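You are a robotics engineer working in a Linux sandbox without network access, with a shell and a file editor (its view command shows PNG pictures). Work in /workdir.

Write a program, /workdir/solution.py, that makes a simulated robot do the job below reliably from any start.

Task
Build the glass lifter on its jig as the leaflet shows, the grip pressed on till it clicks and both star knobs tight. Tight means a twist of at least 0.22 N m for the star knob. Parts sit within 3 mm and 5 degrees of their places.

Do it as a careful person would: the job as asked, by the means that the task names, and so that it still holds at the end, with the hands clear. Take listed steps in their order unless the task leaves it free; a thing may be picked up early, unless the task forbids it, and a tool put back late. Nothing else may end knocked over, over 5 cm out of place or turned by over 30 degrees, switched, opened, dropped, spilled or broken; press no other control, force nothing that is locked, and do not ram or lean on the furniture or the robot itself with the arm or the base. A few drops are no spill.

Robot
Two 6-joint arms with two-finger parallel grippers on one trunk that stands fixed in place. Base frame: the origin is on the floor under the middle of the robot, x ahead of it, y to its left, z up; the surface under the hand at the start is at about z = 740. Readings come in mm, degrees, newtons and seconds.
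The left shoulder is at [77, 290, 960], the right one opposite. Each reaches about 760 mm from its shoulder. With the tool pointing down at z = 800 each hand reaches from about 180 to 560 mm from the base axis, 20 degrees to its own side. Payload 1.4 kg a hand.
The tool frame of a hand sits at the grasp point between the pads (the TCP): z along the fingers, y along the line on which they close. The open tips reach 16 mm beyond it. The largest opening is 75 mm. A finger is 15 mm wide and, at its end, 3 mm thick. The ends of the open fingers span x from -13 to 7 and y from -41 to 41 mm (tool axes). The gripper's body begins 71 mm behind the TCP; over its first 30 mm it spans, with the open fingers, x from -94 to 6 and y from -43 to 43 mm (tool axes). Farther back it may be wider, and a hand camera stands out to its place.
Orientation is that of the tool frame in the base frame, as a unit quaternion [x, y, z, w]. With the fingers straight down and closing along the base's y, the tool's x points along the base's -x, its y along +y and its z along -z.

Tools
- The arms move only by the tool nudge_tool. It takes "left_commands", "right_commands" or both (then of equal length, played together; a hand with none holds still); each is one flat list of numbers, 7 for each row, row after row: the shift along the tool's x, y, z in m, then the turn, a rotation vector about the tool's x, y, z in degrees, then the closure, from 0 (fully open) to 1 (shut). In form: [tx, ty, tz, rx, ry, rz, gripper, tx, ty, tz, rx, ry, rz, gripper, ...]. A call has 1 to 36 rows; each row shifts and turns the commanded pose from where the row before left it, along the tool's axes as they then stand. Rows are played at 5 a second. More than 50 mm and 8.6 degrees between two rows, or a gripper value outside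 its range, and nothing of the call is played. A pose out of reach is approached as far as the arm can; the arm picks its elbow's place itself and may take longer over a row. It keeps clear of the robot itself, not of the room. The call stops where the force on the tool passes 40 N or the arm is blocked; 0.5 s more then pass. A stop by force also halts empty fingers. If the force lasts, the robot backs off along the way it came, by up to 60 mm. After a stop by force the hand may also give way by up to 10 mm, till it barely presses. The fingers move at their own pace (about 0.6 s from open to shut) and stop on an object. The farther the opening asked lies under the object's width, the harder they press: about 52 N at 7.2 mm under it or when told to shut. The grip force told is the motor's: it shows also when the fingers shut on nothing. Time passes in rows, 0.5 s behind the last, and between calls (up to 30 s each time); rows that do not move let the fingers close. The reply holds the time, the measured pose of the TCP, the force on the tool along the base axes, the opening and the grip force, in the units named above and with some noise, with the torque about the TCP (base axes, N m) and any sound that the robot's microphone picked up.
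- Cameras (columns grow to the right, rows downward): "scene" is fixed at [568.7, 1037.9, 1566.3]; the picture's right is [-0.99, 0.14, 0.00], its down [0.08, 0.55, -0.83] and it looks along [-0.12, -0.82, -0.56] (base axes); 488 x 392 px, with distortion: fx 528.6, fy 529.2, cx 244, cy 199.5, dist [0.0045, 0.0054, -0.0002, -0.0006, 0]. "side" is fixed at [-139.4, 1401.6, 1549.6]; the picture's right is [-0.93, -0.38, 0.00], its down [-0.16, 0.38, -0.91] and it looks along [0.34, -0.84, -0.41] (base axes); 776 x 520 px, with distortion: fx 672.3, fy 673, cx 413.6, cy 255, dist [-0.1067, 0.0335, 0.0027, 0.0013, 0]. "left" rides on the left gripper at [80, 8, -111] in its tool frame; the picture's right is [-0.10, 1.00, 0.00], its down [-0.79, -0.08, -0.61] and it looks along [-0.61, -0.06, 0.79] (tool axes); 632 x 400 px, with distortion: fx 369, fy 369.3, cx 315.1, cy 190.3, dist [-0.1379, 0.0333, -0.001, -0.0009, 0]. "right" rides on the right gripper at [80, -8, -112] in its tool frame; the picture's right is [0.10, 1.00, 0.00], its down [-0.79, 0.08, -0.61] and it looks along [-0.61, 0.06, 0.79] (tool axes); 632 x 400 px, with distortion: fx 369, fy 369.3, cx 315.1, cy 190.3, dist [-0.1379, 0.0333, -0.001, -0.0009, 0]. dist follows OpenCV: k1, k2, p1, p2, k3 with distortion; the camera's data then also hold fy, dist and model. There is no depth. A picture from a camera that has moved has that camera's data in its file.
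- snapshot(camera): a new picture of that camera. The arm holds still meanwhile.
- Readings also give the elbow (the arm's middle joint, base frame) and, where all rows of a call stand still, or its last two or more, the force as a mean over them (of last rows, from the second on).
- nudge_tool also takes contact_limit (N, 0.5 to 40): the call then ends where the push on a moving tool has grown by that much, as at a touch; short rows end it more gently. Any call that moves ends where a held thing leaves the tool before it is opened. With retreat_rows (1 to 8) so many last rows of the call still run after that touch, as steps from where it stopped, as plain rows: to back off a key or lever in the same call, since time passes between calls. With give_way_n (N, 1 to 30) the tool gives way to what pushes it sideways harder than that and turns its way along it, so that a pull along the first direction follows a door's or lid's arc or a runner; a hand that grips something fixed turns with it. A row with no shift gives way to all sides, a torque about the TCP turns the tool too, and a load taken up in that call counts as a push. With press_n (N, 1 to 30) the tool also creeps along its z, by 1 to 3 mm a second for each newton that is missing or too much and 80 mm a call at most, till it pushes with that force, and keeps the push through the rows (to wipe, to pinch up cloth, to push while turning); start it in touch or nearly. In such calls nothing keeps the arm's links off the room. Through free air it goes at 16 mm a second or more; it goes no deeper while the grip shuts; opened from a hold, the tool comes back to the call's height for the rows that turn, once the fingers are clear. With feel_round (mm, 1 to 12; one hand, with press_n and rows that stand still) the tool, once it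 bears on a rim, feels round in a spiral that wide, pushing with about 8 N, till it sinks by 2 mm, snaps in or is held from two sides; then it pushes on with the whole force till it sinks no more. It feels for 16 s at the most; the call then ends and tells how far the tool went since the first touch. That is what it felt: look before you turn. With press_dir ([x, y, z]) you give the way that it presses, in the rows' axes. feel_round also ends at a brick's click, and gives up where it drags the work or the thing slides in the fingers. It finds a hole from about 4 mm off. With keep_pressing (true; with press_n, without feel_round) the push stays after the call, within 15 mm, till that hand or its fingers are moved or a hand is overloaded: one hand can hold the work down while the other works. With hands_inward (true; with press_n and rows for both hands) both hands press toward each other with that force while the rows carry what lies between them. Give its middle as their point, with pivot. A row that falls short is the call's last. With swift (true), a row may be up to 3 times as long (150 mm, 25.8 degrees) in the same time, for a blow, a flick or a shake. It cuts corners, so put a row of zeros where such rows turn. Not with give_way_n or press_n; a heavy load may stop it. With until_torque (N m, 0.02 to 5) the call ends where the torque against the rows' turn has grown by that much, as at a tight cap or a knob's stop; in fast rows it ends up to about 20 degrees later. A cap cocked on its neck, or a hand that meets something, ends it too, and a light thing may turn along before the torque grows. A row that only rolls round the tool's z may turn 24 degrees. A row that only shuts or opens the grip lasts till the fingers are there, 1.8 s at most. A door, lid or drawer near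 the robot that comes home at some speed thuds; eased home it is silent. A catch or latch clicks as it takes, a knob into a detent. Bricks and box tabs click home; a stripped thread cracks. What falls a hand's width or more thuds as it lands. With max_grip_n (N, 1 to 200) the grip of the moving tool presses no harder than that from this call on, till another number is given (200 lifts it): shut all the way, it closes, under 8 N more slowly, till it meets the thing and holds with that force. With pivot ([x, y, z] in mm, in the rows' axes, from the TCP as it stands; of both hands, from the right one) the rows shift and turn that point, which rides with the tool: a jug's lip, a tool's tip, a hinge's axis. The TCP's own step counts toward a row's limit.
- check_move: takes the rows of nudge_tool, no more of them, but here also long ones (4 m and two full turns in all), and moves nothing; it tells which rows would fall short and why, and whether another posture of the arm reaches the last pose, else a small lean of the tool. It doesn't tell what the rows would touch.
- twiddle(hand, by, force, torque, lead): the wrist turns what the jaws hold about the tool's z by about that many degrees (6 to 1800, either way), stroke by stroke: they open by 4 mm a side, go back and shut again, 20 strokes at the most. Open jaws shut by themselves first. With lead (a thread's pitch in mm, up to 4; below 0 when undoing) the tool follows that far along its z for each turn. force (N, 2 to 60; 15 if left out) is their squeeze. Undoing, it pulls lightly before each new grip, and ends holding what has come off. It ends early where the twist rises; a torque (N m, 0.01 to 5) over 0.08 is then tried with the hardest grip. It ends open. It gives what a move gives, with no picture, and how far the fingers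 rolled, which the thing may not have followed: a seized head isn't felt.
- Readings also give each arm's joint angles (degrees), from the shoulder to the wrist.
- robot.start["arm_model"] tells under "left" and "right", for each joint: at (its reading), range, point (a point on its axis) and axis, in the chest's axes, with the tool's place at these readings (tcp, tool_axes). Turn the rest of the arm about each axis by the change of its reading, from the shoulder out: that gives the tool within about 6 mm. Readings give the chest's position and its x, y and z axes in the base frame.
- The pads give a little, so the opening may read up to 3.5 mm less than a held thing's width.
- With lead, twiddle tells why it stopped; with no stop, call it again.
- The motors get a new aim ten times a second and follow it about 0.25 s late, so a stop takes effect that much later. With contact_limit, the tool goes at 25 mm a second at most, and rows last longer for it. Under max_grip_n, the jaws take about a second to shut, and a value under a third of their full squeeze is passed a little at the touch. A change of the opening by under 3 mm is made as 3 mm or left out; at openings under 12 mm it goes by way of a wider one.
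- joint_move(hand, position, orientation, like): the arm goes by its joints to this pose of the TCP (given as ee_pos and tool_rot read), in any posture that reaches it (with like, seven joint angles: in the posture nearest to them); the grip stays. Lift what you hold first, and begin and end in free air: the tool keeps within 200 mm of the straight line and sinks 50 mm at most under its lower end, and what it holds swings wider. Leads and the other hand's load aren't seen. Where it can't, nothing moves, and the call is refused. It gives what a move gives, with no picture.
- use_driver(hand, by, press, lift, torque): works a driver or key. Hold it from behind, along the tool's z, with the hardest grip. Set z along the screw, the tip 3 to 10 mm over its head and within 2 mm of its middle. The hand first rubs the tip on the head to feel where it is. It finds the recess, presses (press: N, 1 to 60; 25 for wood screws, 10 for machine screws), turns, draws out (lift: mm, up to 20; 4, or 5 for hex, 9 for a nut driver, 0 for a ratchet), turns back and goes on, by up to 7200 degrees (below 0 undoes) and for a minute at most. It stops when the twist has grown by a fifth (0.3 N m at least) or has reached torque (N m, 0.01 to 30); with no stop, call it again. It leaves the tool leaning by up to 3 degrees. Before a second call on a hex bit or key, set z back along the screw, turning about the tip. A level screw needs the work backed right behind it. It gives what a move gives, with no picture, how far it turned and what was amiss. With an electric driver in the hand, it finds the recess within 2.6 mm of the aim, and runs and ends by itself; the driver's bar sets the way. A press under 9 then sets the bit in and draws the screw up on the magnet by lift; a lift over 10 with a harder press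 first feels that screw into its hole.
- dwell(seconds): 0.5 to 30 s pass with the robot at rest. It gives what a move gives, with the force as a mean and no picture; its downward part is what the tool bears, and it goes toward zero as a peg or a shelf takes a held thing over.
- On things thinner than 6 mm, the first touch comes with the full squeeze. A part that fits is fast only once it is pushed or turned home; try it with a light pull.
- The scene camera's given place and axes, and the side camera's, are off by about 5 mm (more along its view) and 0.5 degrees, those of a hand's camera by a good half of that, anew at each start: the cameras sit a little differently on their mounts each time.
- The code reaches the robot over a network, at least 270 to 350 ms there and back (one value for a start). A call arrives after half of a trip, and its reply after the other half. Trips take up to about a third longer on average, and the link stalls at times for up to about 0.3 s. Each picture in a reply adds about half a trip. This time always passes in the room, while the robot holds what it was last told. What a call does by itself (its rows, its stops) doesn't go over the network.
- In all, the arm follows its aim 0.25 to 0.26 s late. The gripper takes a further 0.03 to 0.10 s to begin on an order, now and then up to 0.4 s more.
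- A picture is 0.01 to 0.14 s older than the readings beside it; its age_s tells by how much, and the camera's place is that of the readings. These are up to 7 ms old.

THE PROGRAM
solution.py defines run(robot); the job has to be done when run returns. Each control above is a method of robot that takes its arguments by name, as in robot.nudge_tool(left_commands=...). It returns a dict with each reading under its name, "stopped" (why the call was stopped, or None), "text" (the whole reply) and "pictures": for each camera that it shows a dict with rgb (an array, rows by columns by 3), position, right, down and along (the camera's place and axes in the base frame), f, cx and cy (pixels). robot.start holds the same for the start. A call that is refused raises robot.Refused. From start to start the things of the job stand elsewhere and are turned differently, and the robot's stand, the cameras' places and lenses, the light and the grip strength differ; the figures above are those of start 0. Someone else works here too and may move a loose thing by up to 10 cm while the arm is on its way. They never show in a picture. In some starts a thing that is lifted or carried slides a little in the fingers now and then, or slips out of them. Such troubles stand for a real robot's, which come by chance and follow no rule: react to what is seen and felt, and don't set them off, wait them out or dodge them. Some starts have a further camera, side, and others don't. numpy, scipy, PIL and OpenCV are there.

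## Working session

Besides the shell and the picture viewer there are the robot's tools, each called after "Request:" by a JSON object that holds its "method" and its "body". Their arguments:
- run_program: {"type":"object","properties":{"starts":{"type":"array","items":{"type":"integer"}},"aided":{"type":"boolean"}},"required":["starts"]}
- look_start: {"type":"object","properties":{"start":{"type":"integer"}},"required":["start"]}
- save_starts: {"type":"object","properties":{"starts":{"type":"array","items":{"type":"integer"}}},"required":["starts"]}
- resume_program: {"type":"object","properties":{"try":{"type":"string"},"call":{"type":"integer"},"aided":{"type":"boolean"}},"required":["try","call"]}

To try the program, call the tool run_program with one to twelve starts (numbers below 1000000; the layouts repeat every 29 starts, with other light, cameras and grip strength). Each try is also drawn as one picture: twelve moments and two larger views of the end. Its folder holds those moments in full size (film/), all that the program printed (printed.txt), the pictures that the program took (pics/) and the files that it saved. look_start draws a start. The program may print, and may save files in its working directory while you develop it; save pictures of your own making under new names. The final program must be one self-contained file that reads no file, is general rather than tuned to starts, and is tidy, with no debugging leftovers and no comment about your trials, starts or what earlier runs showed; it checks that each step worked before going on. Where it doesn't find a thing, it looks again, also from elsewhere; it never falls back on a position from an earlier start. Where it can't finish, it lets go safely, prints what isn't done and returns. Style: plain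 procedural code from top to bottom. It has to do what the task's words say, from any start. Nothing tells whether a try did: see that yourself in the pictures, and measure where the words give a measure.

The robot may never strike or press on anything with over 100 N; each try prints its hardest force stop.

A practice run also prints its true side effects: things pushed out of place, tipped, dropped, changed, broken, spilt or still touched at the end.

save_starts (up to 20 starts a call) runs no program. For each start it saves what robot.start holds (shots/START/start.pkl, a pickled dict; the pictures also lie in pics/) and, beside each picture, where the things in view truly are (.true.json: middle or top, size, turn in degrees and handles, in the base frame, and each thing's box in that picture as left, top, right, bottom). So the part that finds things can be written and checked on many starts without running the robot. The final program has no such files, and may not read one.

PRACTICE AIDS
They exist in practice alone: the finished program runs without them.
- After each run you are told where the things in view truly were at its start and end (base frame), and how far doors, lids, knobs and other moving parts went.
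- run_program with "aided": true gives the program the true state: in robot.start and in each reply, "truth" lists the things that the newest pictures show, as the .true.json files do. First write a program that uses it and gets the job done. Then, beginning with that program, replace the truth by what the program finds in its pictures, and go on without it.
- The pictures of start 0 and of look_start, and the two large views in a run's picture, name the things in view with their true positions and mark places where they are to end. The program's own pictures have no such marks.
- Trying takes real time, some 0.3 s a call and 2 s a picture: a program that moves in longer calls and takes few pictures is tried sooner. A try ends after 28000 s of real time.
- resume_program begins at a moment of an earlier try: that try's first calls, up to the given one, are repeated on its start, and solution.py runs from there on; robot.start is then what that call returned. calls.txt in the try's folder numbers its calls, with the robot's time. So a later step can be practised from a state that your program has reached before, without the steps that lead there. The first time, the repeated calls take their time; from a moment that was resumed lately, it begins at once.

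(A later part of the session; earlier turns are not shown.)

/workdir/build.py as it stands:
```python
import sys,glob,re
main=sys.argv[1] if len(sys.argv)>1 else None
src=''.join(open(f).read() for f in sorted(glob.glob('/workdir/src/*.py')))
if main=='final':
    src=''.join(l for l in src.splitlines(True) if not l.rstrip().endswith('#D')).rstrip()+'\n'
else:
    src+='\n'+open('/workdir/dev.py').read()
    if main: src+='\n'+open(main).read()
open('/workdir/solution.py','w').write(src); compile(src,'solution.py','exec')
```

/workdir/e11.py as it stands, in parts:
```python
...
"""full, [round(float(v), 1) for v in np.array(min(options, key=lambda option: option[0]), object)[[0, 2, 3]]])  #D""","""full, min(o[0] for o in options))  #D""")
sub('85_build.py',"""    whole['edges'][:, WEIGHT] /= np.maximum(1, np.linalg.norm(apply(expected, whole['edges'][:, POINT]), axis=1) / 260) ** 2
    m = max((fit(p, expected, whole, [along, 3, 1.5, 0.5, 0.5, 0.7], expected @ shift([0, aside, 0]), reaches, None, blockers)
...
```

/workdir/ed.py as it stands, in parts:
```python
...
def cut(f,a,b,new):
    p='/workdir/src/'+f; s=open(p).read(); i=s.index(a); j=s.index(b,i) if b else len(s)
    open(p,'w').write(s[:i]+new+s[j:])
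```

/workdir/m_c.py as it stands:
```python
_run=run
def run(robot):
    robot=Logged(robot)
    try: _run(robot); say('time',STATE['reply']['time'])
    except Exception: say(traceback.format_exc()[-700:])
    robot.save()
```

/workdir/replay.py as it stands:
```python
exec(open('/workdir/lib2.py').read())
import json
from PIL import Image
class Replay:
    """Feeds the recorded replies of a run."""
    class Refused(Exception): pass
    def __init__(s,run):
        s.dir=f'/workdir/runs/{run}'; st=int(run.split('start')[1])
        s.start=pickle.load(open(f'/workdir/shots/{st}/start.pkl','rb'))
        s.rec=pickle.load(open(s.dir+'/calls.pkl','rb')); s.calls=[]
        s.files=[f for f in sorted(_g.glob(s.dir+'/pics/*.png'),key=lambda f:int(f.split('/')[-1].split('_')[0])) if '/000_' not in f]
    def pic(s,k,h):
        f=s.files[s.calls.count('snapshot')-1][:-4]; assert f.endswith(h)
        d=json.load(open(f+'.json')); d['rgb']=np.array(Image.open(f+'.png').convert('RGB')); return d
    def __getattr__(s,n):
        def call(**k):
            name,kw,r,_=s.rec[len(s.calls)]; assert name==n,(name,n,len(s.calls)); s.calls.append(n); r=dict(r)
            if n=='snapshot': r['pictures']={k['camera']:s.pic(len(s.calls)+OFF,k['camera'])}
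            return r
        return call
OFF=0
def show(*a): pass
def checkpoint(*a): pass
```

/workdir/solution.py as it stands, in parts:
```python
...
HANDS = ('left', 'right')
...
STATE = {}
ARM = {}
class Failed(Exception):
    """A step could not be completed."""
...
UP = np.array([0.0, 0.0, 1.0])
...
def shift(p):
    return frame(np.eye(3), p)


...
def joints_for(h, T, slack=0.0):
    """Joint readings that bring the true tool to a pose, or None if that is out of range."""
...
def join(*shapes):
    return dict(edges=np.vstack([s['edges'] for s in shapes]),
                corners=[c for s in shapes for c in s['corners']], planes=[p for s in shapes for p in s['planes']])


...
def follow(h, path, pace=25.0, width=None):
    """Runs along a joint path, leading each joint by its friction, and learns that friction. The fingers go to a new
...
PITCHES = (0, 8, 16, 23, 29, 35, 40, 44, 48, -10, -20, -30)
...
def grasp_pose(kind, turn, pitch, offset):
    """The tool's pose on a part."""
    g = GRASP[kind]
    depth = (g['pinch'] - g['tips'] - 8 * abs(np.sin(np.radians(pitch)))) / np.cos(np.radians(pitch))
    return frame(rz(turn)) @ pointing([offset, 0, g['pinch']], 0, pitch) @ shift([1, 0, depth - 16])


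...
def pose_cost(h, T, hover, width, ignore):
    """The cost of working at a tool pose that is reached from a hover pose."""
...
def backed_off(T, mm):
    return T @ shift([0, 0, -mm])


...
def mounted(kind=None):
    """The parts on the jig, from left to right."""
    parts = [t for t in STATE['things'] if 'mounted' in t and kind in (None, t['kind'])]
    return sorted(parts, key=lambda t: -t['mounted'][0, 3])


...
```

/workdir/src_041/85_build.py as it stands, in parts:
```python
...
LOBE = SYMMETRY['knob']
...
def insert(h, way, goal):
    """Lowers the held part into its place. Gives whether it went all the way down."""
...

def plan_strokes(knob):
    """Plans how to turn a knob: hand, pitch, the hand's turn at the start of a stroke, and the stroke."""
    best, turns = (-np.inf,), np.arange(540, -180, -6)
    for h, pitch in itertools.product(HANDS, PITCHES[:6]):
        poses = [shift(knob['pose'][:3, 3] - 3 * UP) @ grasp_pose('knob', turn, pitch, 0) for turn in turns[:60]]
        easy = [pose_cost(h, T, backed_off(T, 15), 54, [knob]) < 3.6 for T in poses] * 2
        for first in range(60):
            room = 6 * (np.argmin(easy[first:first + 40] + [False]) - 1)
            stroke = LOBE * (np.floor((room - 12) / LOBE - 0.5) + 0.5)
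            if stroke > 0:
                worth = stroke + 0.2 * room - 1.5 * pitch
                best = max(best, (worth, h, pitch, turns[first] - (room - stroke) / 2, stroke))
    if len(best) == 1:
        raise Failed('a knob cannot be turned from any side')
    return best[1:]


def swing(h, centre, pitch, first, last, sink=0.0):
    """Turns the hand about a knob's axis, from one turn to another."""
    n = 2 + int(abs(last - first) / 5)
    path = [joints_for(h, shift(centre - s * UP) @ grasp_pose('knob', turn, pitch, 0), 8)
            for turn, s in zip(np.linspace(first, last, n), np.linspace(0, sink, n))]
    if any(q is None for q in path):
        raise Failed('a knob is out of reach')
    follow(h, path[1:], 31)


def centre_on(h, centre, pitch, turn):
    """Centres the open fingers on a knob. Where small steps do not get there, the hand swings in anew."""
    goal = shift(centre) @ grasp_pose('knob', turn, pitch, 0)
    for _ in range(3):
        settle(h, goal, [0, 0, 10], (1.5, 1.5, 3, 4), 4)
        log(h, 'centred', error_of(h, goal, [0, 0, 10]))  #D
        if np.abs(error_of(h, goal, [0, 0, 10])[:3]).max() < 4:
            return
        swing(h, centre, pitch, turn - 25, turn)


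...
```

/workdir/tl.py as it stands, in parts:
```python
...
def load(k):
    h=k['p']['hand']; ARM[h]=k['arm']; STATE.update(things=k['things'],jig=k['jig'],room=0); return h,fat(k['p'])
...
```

View /workdir/runs/041_start252/film.png

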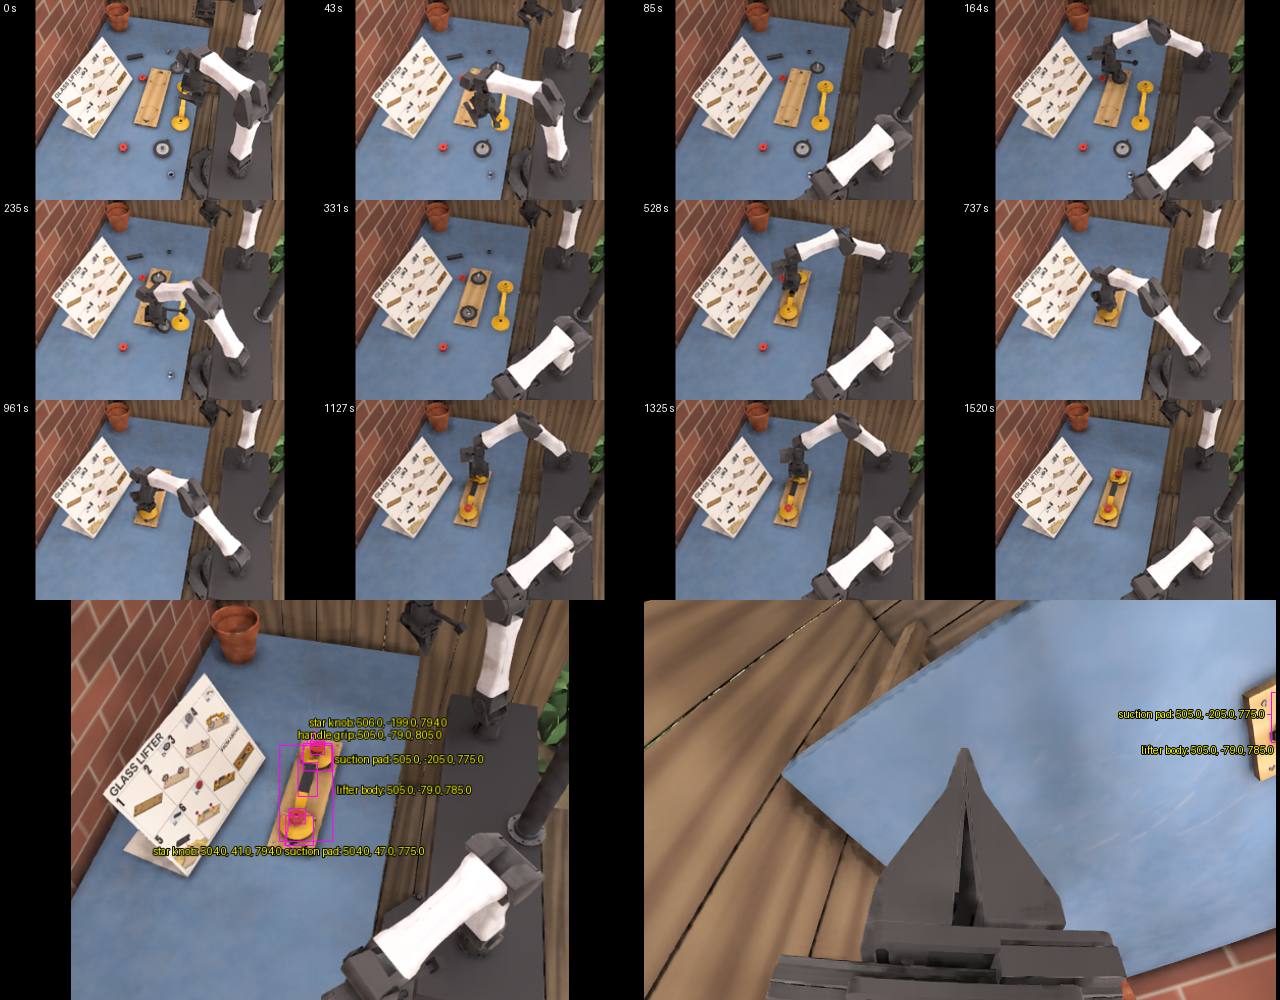

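Request:
{"method": "run_program", "body": {"starts": [225,226,227,228,229,230,231,232]}}

```text
start 225: the program ran to its end; ended at 1471 s after 533 calls; force stops 0; side effects: none; picture: runs/042_start225/film.png
truly, at the start (base frame, mm): suction pad middle [441.0, 258.0, 763.0], turned -115.0 degrees; coil spring middle [709.0, 219.0, 747.0], turned -161.0 degrees; suction pad middle [341.0, -305.0, 763.0], turned -15.0 degrees; coil spring middle [579.0, -326.0, 747.0], turned 76.0 degrees; lifter body middle [335.0, -43.0, 766.0], turned 82.0 degrees; handle grip middle [622.0, -180.0, 747.0], turned 72.0 degrees; star knob middle [543.0, 227.0, 749.0], turned -95.0 degrees; star knob middle [455.0, -336.0, 749.0], turned -110.0 degrees
truly, at the end (base frame, mm): suction pad middle [503.0, 97.0, 775.0], turned 86.0 degrees; coil spring middle [502.0, 93.0, 766.0], turned 150.0 degrees; suction pad middle [505.0, -155.0, 775.0], turned -90.0 degrees; coil spring middle [503.0, -149.0, 766.0], turned 76.0 degrees; lifter body middle [503.0, -29.0, 785.0], turned 90.0 degrees; handle grip middle [503.0, -29.0, 805.0], turned 90.0 degrees; star knob middle [502.0, 91.0, 794.0], turned -134.0 degrees; star knob middle [505.0, -149.0, 794.0], turned 151.0 degrees
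The glass lifter is built: the grip has clicked and both knobs are tight.

start 226: the program ran to its end; ended at 2178 s after 860 calls; force stops 0; side effects: none; picture: runs/042_start226/film.png
truly, at the start (base frame, mm): suction pad middle [659.0, 152.0, 763.0], turned -73.0 degrees; coil spring middle [557.0, 165.0, 747.0], turned 152.0 degrees; suction pad middle [478.0, -416.0, 763.0], turned 138.0 degrees; coil spring middle [333.0, -368.0, 747.0], turned -93.0 degrees; lifter body middle [324.0, 76.0, 766.0], turned 87.0 degrees; handle grip middle [637.0, -485.0, 747.0], turned 72.0 degrees; star knob middle [425.0, 189.0, 749.0], turned -76.0 degrees; star knob middle [365.0, -202.0, 749.0], turned -50.0 degrees
truly, at the end (base frame, mm): suction pad middle [512.0, 3.0, 783.0], turned 103.0 degrees; coil spring middle [513.0, -3.0, 773.0], turned 176.0 degrees; suction pad middle [570.0, -244.0, 779.0], turned -79.0 degrees; coil spring middle [565.0, -238.0, 770.0], turned -83.0 degrees; lifter body middle [543.0, -120.0, 791.0], turned 103.0 degrees; handle grip middle [547.0, -119.0, 810.0], turned -77.0 degrees; star knob middle [517.0, -4.0, 803.0], turned 58.0 degrees; star knob middle [572.0, -237.0, 797.0], turned -37.0 degrees
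Not finished: a knob has left its place. Not mounted: none of the parts found.

start 227: the program ran to its end; ended at 1976 s after 818 calls; force stops 0; side effects: none; picture: runs/042_start227/film.png
truly, at the start (base frame, mm): suction pad middle [392.0, 311.0, 763.0], turned 158.0 degrees; coil spring middle [569.0, 325.0, 747.0], turned 134.0 degrees; suction pad middle [356.0, -355.0, 763.0], turned -33.0 degrees; coil spring middle [577.0, -74.0, 747.0], turned 57.0 degrees; lifter body middle [297.0, -86.0, 766.0], turned -90.0 degrees; handle grip middle [493.0, -463.0, 747.0], turned -167.0 degrees; star knob middle [592.0, 185.0, 749.0], turned -172.0 degrees; star knob middle [361.0, -493.0, 749.0], turned 58.0 degrees
truly, at the end (base frame, mm): suction pad middle [453.0, 47.0, 776.0], turned 87.0 degrees; coil spring middle [451.0, 40.0, 766.0], turned 130.0 degrees; suction pad middle [457.0, -207.0, 776.0], turned -93.0 degrees; coil spring middle [455.0, -200.0, 766.0], turned 22.0 degrees; lifter body middle [455.0, -80.0, 785.0], turned -89.0 degrees; handle grip middle [455.0, -80.0, 805.0], turned -89.0 degrees; star knob middle [453.0, 40.0, 794.0], turned -170.0 degrees; star knob middle [457.0, -200.0, 794.0], turned 34.0 degrees
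The glass lifter is built: the grip has clicked and both knobs are tight.

start 228: the program ran to its end; ended at 1377 s after 525 calls; force stops 0; side effects: none; picture: runs/042_start228/film.png
truly, at the start (base frame, mm): suction pad middle [464.0, 317.0, 763.0], turned 91.0 degrees; coil spring middle [530.0, 118.0, 747.0], turned 44.0 degrees; suction pad middle [371.0, -498.0, 763.0], turned -64.0 degrees; coil spring middle [627.0, -229.0, 747.0], turned -132.0 degrees; lifter body middle [342.0, -162.0, 766.0], turned -89.0 degrees; handle grip middle [647.0, -416.0, 747.0], turned 49.0 degrees; star knob middle [592.0, 113.0, 749.0], turned -37.0 degrees; star knob middle [490.0, -402.0, 749.0], turned -48.0 degrees
truly, at the end (base frame, mm): suction pad middle [506.0, -3.0, 775.0], turned 92.0 degrees; coil spring middle [507.0, -9.0, 766.0], turned 47.0 degrees; suction pad middle [506.0, -256.0, 775.0], turned -92.0 degrees; coil spring middle [506.0, -250.0, 766.0], turned -147.0 degrees; lifter body middle [506.0, -129.0, 785.0], turned -90.0 degrees; handle grip middle [506.0, -129.0, 805.0], turned 90.0 degrees; star knob middle [506.0, -9.0, 798.0], turned 135.0 degrees; star knob middle [507.0, -250.0, 794.0], turned -95.0 degrees
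Not finished: a knob is out of reach. Not mounted: none of the parts found.

start 229: the program ran to its end; ended at 1894 s after 719 calls; force stops 0; side effects: none; picture: runs/042_start229/film.png
truly, at the start (base frame, mm): suction pad middle [481.0, 386.0, 763.0], turned -25.0 degrees; coil spring middle [648.0, 33.0, 747.0], turned -57.0 degrees; suction pad middle [441.0, -430.0, 763.0], turned -89.0 degrees; coil spring middle [355.0, -346.0, 747.0], turned 4.0 degrees; lifter body middle [356.0, -145.0, 766.0], turned -93.0 degrees; handle grip middle [569.0, -340.0, 747.0], turned 1.0 degrees; star knob middle [556.0, 172.0, 749.0], turned -66.0 degrees; star knob middle [710.0, -339.0, 749.0], turned 140.0 degrees
truly, at the end (base frame, mm): suction pad middle [503.0, 47.0, 775.0], turned 87.0 degrees; coil spring middle [501.0, 40.0, 766.0], turned -53.0 degrees; suction pad middle [505.0, -207.0, 775.0], turned -91.0 degrees; coil spring middle [505.0, -200.0, 766.0], turned 1.0 degrees; lifter body middle [504.0, -80.0, 785.0], turned -90.0 degrees; handle grip middle [504.0, -80.0, 805.0], turned 90.0 degrees; star knob middle [503.0, 40.0, 794.0], turned -113.0 degrees; star knob middle [505.0, -200.0, 794.0], turned 48.0 degrees
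The glass lifter is built: the grip has clicked and both knobs are tight.

start 230: the program ran to its end; ended at 1419 s after 504 calls; force stops 0; side effects: none; picture: runs/042_start230/film.png
truly, at the start (base frame, mm): suction pad middle [311.0, 270.0, 763.0], turned 85.0 degrees; coil spring middle [433.0, 321.0, 747.0], turned -82.0 degrees; suction pad middle [375.0, -255.0, 763.0], turned -100.0 degrees; coil spring middle [423.0, -380.0, 747.0], turned -92.0 degrees; lifter body middle [307.0, 11.0, 766.0], turned -91.0 degrees; handle grip middle [519.0, -359.0, 747.0], turned -16.0 degrees; star knob middle [554.0, 190.0, 749.0], turned 108.0 degrees; star knob middle [682.0, -298.0, 749.0], turned 38.0 degrees
truly, at the end (base frame, mm): suction pad middle [454.0, 146.0, 775.0], turned 88.0 degrees; coil spring middle [453.0, 140.0, 766.0], turned -84.0 degrees; suction pad middle [455.0, -107.0, 775.0], turned -90.0 degrees; coil spring middle [454.0, -101.0, 766.0], turned -93.0 degrees; lifter body middle [454.0, 19.0, 785.0], turned -90.0 degrees; handle grip middle [454.0, 19.0, 805.0], turned 90.0 degrees; star knob middle [454.0, 140.0, 794.0], turned 72.0 degrees; star knob middle [455.0, -100.0, 794.0], turned 23.0 degrees
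The glass lifter is built: the grip has clicked and both knobs are tight.

start 231: the program ran to its end; ended at 1368 s after 494 calls; force stops 0; side effects: none; picture: runs/042_start231/film.png
truly, at the start (base frame, mm): suction pad middle [336.0, 422.0, 763.0], turned -121.0 degrees; coil spring middle [306.0, 278.0, 747.0], turned -126.0 degrees; suction pad middle [256.0, -300.0, 763.0], turned -118.0 degrees; coil spring middle [355.0, -381.0, 747.0], turned -19.0 degrees; lifter body middle [271.0, -27.0, 766.0], turned -78.0 degrees; handle grip middle [479.0, -354.0, 747.0], turned 11.0 degrees; star knob middle [408.0, 297.0, 749.0], turned -68.0 degrees; star knob middle [500.0, 3.0, 749.0], turned -35.0 degrees; leaflet middle [707.0, -28.0, 873.0], turned -84.0 degrees
truly, at the end (base frame, mm): suction pad middle [403.0, 147.0, 775.0], turned 86.0 degrees; coil spring middle [402.0, 142.0, 766.0], turned -129.0 degrees; suction pad middle [404.0, -105.0, 775.0], turned -90.0 degrees; lifter body middle [403.0, 21.0, 785.0], turned -90.0 degrees; handle grip middle [403.0, 21.0, 805.0], turned 90.0 degrees; star knob middle [402.0, 141.0, 794.0], turned -115.0 degrees; star knob middle [405.0, -99.0, 794.0], turned -129.0 degrees
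The glass lifter is built: the grip has clicked and both knobs are tight.

start 232: the program ran to its end; ended at 1609 s after 599 calls; force stops 0; side effects: none; picture: runs/042_start232/film.png
truly, at the start (base frame, mm): suction pad middle [486.0, 279.0, 763.0], turned 152.0 degrees; coil spring middle [663.0, -29.0, 747.0], turned 39.0 degrees; suction pad middle [426.0, -283.0, 763.0], turned -28.0 degrees; coil spring middle [581.0, -114.0, 747.0], turned 134.0 degrees; lifter body middle [362.0, -1.0, 766.0], turned -95.0 degrees; handle grip middle [637.0, -402.0, 747.0], turned 67.0 degrees; star knob middle [606.0, 180.0, 749.0], turned -167.0 degrees; star knob middle [481.0, -453.0, 749.0], turned 27.0 degrees
truly, at the end (base frame, mm): suction pad middle [503.0, 97.0, 775.0], turned 86.0 degrees; coil spring middle [502.0, 90.0, 766.0], turned 95.0 degrees; suction pad middle [504.0, -156.0, 775.0], turned -90.0 degrees; coil spring middle [503.0, -150.0, 766.0], turned 133.0 degrees; lifter body middle [503.0, -29.0, 785.0], turned -90.0 degrees; handle grip middle [503.0, -29.0, 805.0], turned 90.0 degrees; star knob middle [502.0, 91.0, 794.0], turned 144.0 degrees; star knob middle [504.0, -149.0, 794.0], turned -54.0 degrees
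The glass lifter is built: the grip has clicked and both knobs are tight.
```

```bash
cd /workdir; for s in 226 228; do ls runs/042_start$s/pics | wc -l; ls runs/042_start$s/pics/*.png | tail -14 | xargs -n1 basename | tr '\n' ' '; tail -45 runs/042_start$s/calls.txt | awk '{printf "%s:%s:%s ",$1,$2,substr($4,1,5)}'; echo; done; cat $(ls runs/042_start228/pics/*.json | tail -1) | head -c 600
```

```text
342
742_right.png 763_right.png 773_right.png 783_right.png 798_right.png 818_right.png 828_right.png 837_right.png 857_right.png 878_right.png 892_right.png 901_right.png 913_right.png 920_right.png 816:2068.0:snaps 817:2070.3:nudge 818:2072.2:nudge 819:2073.7:nudge 820:2075.2:nudge 821:2078.5:nudge 822:2080.1:nudge 823:2082.0:nudge 824:2083.7:nudge 825:2085.1:nudge 826:2088.0:nudge 827:2093.9:nudge 828:2095.4:nudge 829:2101.1:nudge 830:2101.5:snaps 831:2103.8:nudge 832:2105.4:nudge 833:2107.2:nudge 834:2108.9:nudge 835:2112.3:nudge 836:2118.0:nudge 837:2119.5:nudge 838:2125.2:nudge 839:2125.6:snaps 840:2127.9:nudge 841:2129.4:nudge 842:2130.9:nudge 843:2132.4:nudge 844:2135.7:nudge 845:2137.3:nudge 846:2138.9:nudge 847:2141.8:nudge 848:2147.5:nudge 849:2149.0:nudge 850:2154.7:nudge 851:2155.1:snaps 852:2157.4:nudge 853:2158.9:nudge 854:2160.3:nudge 855:2161.8:nudge 856:2163.9:nudge 857:2164.3:snaps 858:2166.9:nudge 859:2170.6:nudge 860:2177.4:nudge 
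220
427_left.png 432_left.png 435_left.png 441_left.png 447_left.png 449_left.png 454_left.png 468_left.png 487_left.png 495_left.png 504_left.png 524_left.png 537_left.png 558_left.png 481:1273.7:nudge 482:1279.5:nudge 483:1279.8:snaps 484:1282.3:nudge 485:1283.8:nudge 486:1285.3:nudge 487:1286.8:nudge 488:1290.1:nudge 489:1291.5:nudge 490:1293.0:nudge 491:1294.5:nudge 492:1296.0:nudge 493:1299.3:nudge 494:1300.9:nudge 495:1302.3:nudge 496:1303.9:nudge 497:1305.3:nudge 498:1308.6:nudge 499:1311.6:nudge 500:1317.6:nudge 501:1319.1:nudge 502:1324.9:nudge 503:1325.3:snaps 504:1327.3:nudge 505:1328.8:nudge 506:1330.3:nudge 507:1331.8:nudge 508:1335.4:nudge 509:1336.5:joint 510:1337.9:nudge 511:1339.5:nudge 512:1341.0:nudge 513:1342.5:nudge 514:1346.0:nudge 515:1347.0:nudge 516:1348.1:joint 517:1349.8:nudge 518:1351.5:nudge 519:1352.9:nudge 520:1357.0:nudge 521:1358.0:joint 522:1360.9:nudge 523:1367.0:nudge 524:1369.2:nudge 525:1376.8:nudge 
{"position": [403.2, -61.4, 916.5], "right": [-0.3642, 0.9272, -0.0879], "down": [0.508, 0.2768, 0.8156], "along": [0.7806, 0.2524, -0.5718], "f": 369.0, "cx": 315.1, "cy": 190.3, "fy": 369.3, "dist": [-0.1379, 0.0333, -0.001, -0.0009, 0], "model": "radial", "age_s": 0.1}
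```

View /workdir/runs/042_start226/film.png

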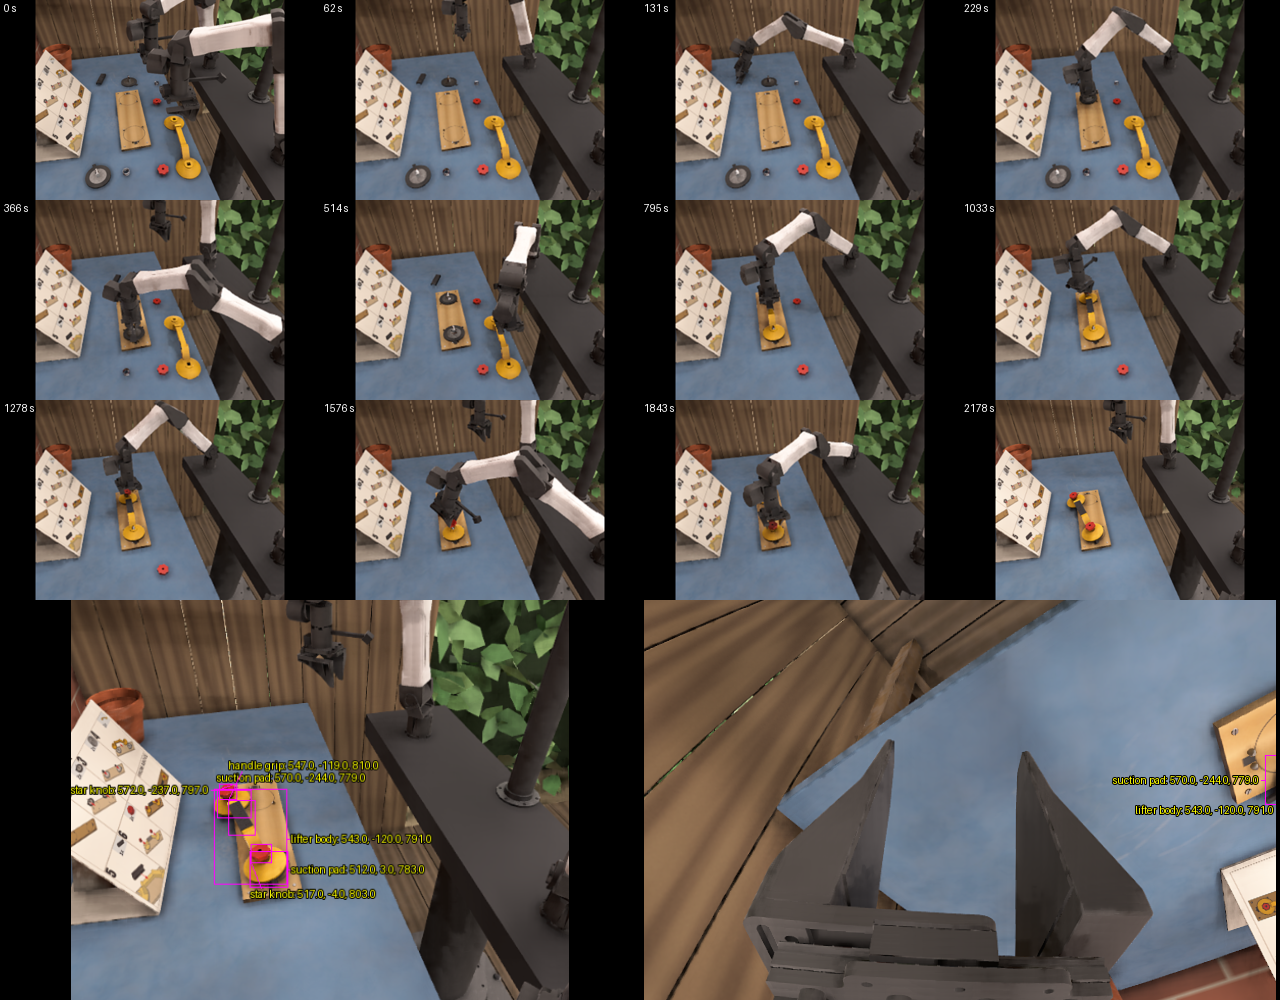

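View /workdir/runs/042_start228/film.png

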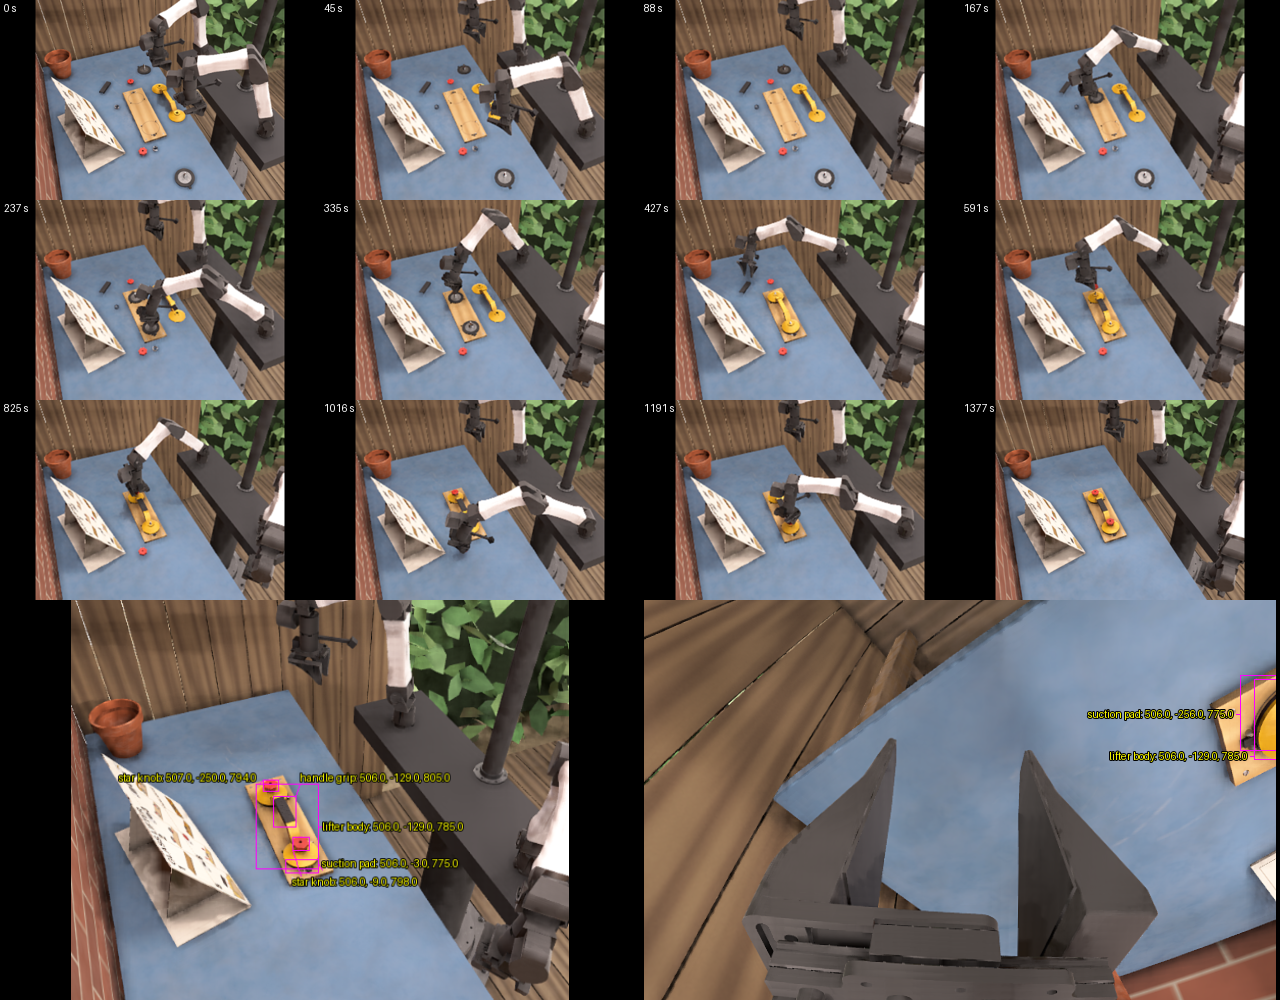

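```bash
cd /workdir && cp solution.py final_042.py && python build.py m_c.py && cat > u5.py <<'EOF'
exec(open('tl.py').read())
for run in ('040_start221','040_start222','040_start210','040_start223','040_start208'):
    S,A=pickle.load(open(f'runs/{run}/cp_knob1.pkl','rb')); STATE.update(S); ARM.update(A)
    knob=mounted('knob')[0]; print(run,knob['pose'][:3,3].round())
    turns=np.arange(540,-180,-6)
    for h in HANDS:
        row=[]
        for pitch in PITCHES[:8]:
            poses=[shift([*knob['pose'][:2,3],790.])@grasp_pose('knob',t,pitch,0) for t in turns[:60]]
            c=[pose_cost(h,T,backed_off(T,15),54,[knob]) for T in poses]
            q3=[joints_for(h,T)[2] if x<np.inf else -99 for T,x in zip(poses,c)]
            r=[]
            for lim in (-99,-46,-40,-34):
                easy=[x<3.6 and q>lim for x,q in zip(c,q3)]*2
                r.append(int(max(6*(np.argmin(easy[f:f+40]+[False])-1) for f in range(60))))
            if r[0]>0: row.append(f'{pitch}:{r}')
        print(' ',h,' '.join(row))
EOF
timeout 100 python u5.py
```

```text
040_start221 [500.  -1. 786.]
  left 16:[114, 42, -6, -6] 23:[144, 120, 102, 78] 29:[150, 132, 126, 108] 35:[150, 138, 132, 126] 40:[150, 144, 138, 132] 44:[150, 144, 138, 132]
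  right 16:[114, 48, -6, -6] 23:[144, 120, 102, 84] 29:[150, 138, 126, 114] 35:[150, 144, 132, 126] 40:[150, 144, 138, 132] 44:[114, 108, 108, 102]
040_start222 [540.  44. 786.]
  left 16:[54, -6, -6, -6] 23:[120, 96, 72, 36] 29:[138, 120, 108, 90] 35:[138, 126, 120, 114] 40:[144, 132, 126, 120] 44:[144, 138, 132, 126]
  right 29:[60, 24, -6, -6] 35:[96, 72, 60, 48] 40:[108, 96, 84, 72] 44:[90, 90, 84, 78]
040_start210 [555.  50. 793.]
  left 23:[102, 66, 30, -6] 29:[126, 102, 90, 78] 35:[126, 114, 114, 102] 40:[138, 126, 114, 114] 44:[138, 126, 126, 114]
  right 35:[72, 48, 24, -6] 40:[90, 72, 66, 48] 44:[84, 78, 78, 72]
040_start223 [501.  27. 785.]
  left 0:[24, 6, -6, -6] 8:[6, -6, -6, -6] 16:[168, 132, 90, -6] 23:[168, 150, 132, 114] 29:[168, 156, 144, 132] 35:[162, 156, 150, 138] 40:[162, 156, 150, 144] 44:[162, 156, 150, 144]
  right 16:[24, -6, -6, -6] 23:[120, 84, 60, 24] 29:[132, 120, 108, 84] 35:[138, 132, 120, 108] 40:[144, 132, 126, 120] 44:[108, 102, 102, 96]
040_start208 [457. -12. 785.]
  left 0:[36, 24, 12, 0] 8:[222, 24, -6, -6] 16:[186, 174, 138, 96] 23:[174, 174, 156, 138] 29:[174, 168, 156, 144] 35:[168, 162, 162, 150] 40:[162, 162, 156, 150] 44:[162, 162, 156, 150]
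  right 0:[54, 42, 30, 18] 8:[222, 222, 96, 6] 16:[216, 216, 204, 168] 23:[192, 192, 180, 168] 29:[186, 186, 180, 168] 35:[180, 180, 168, 168] 40:[174, 174, 168, 156] 44:[120, 120, 120, 114]
```

```bash
cd /workdir && cat > /tmp/e.py <<'EOF'
import sys; sys.path.insert(0,'/workdir')
from ed import *
cut('85_build.py','def plan_strokes(knob):','def centre_on','''def plan_strokes(knob):
    """Plans how to turn a knob: hand, pitch, the hand's turn at the start of a stroke, and the stroke. Short strokes
    with a bent elbow are better than long ones with a nearly stretched arm, which cannot be placed finely."""
    best, turns = (-np.inf,), np.arange(540, -180, -6)
    for h, pitch in itertools.product(HANDS, PITCHES[:7]):
        poses = [shift(knob['pose'][:3, 3] - 3 * UP) @ grasp_pose('knob', turn, pitch, 0) for turn in turns[:60]]
        elbows = [joints_for(h, T)[2] if pose_cost(h, T, backed_off(T, 15), 54, [knob]) < 3.6 else -np.inf
                  for T in poses] * 2
        for first, (least, drawback) in itertools.product(range(60), ((-42, 0), (-48, 90), (-60, 150))):
            room = 6 * (np.argmin([elbow > least for elbow in elbows[first:first + 40]] + [False]) - 1)
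            stroke = LOBE * (np.floor((room - 12) / LOBE - 0.5) + 0.5)
            if stroke > 0:
                worth = stroke + 0.2 * room - 1.5 * pitch - drawback - 60 * (stroke < LOBE) - 30 * (pitch > 30)
                best = max(best, (worth, h, pitch, turns[first] - (room - stroke) / 2, stroke))
    if len(best) == 1:
        raise Failed('a knob cannot be turned from any side')
    return best[1:]


def swing(h, centre, pitch, first, last, sink=0.0):
    """Turns the hand about a knob's axis, from one turn to another, as far as the arm reaches."""
    n = 2 + int(abs(last - first) / 5)
    path = [joints_for(h, shift(centre - s * UP) @ grasp_pose('knob', turn, pitch, 0), 8)
            for turn, s in zip(np.linspace(first, last, n)[1:], np.linspace(0, sink, n)[1:])]
    if all(q is None for q in path):
        raise Failed('a knob is out of reach')
    follow(h, [q for q in path if q is not None], 31)


''')
EOF
python /tmp/e.py; python build.py m_c.py; cat > u6.py <<'EOF'
exec(open('tl.py').read())
for s in (221,222,210,223,208,220,224,216):
    S,A=pickle.load(open(f'runs/040_start{s}/cp_knob1.pkl','rb')); STATE.update(S); ARM.update(A); out=[]
    for knob in mounted('knob'):
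        knob['pose'][2,3]=793; h,pitch,first,stroke=plan_strokes(knob)
        q3=[joints_for(h,shift(knob['pose'][:3,3]-3*UP)@grasp_pose('knob',t,pitch,0))[2] for t in np.linspace(first,first-stroke,9)]
        out.append((knob['pose'][:2,3].round().tolist(),h,pitch,int(first),int(stroke),int(q3[0]),int(min(q3))))
    print(s,out,flush=True)
EOF
timeout 120 python u6.py; python build.py final && awk 'length>120' solution.py | wc -l && python -m py_compile solution.py && grep -c "#D" solution.py; rm -rf src_043; cp -r src src_043
```

```text
221 [([500.0, -1.0], 'right', 23, 431, 77, -31, -32), ([506.0, -240.0], 'right', 0, 456, 180, -14, -34)]
222 [([540.0, 44.0], 'left', 29, 371, 77, -28, -28), ([546.0, -196.0], 'right', 16, 462, 180, -38, -38)]
210 [([555.0, 50.0], 'left', 29, 371, 77, -33, -33), ([563.0, -186.0], 'right', 23, 436, 128, -33, -35)]
223 [([501.0, 27.0], 'left', 29, 391, 128, -29, -31), ([495.0, -212.0], 'right', 0, 462, 180, -11, -30)]
208 [([457.0, -12.0], 'right', 8, 483, 180, -35, -40), ([457.0, -251.0], 'right', 0, 456, 180, 3, -10)]
220 [([505.0, 146.0], 'left', 8, 429, 180, -23, -26), ([510.0, -94.0], 'right', 16, 474, 180, -37, -37)]
224 [([441.0, 39.0], 'left', 8, 411, 180, -19, -22), ([441.0, -201.0], 'right', 0, 465, 180, 6, -8)]
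216 [([396.0, -19.0], 'right', 0, 486, 180, -11, -29), ([390.0, -260.0], 'right', 0, 456, 180, 23, 12)]
0
0
```

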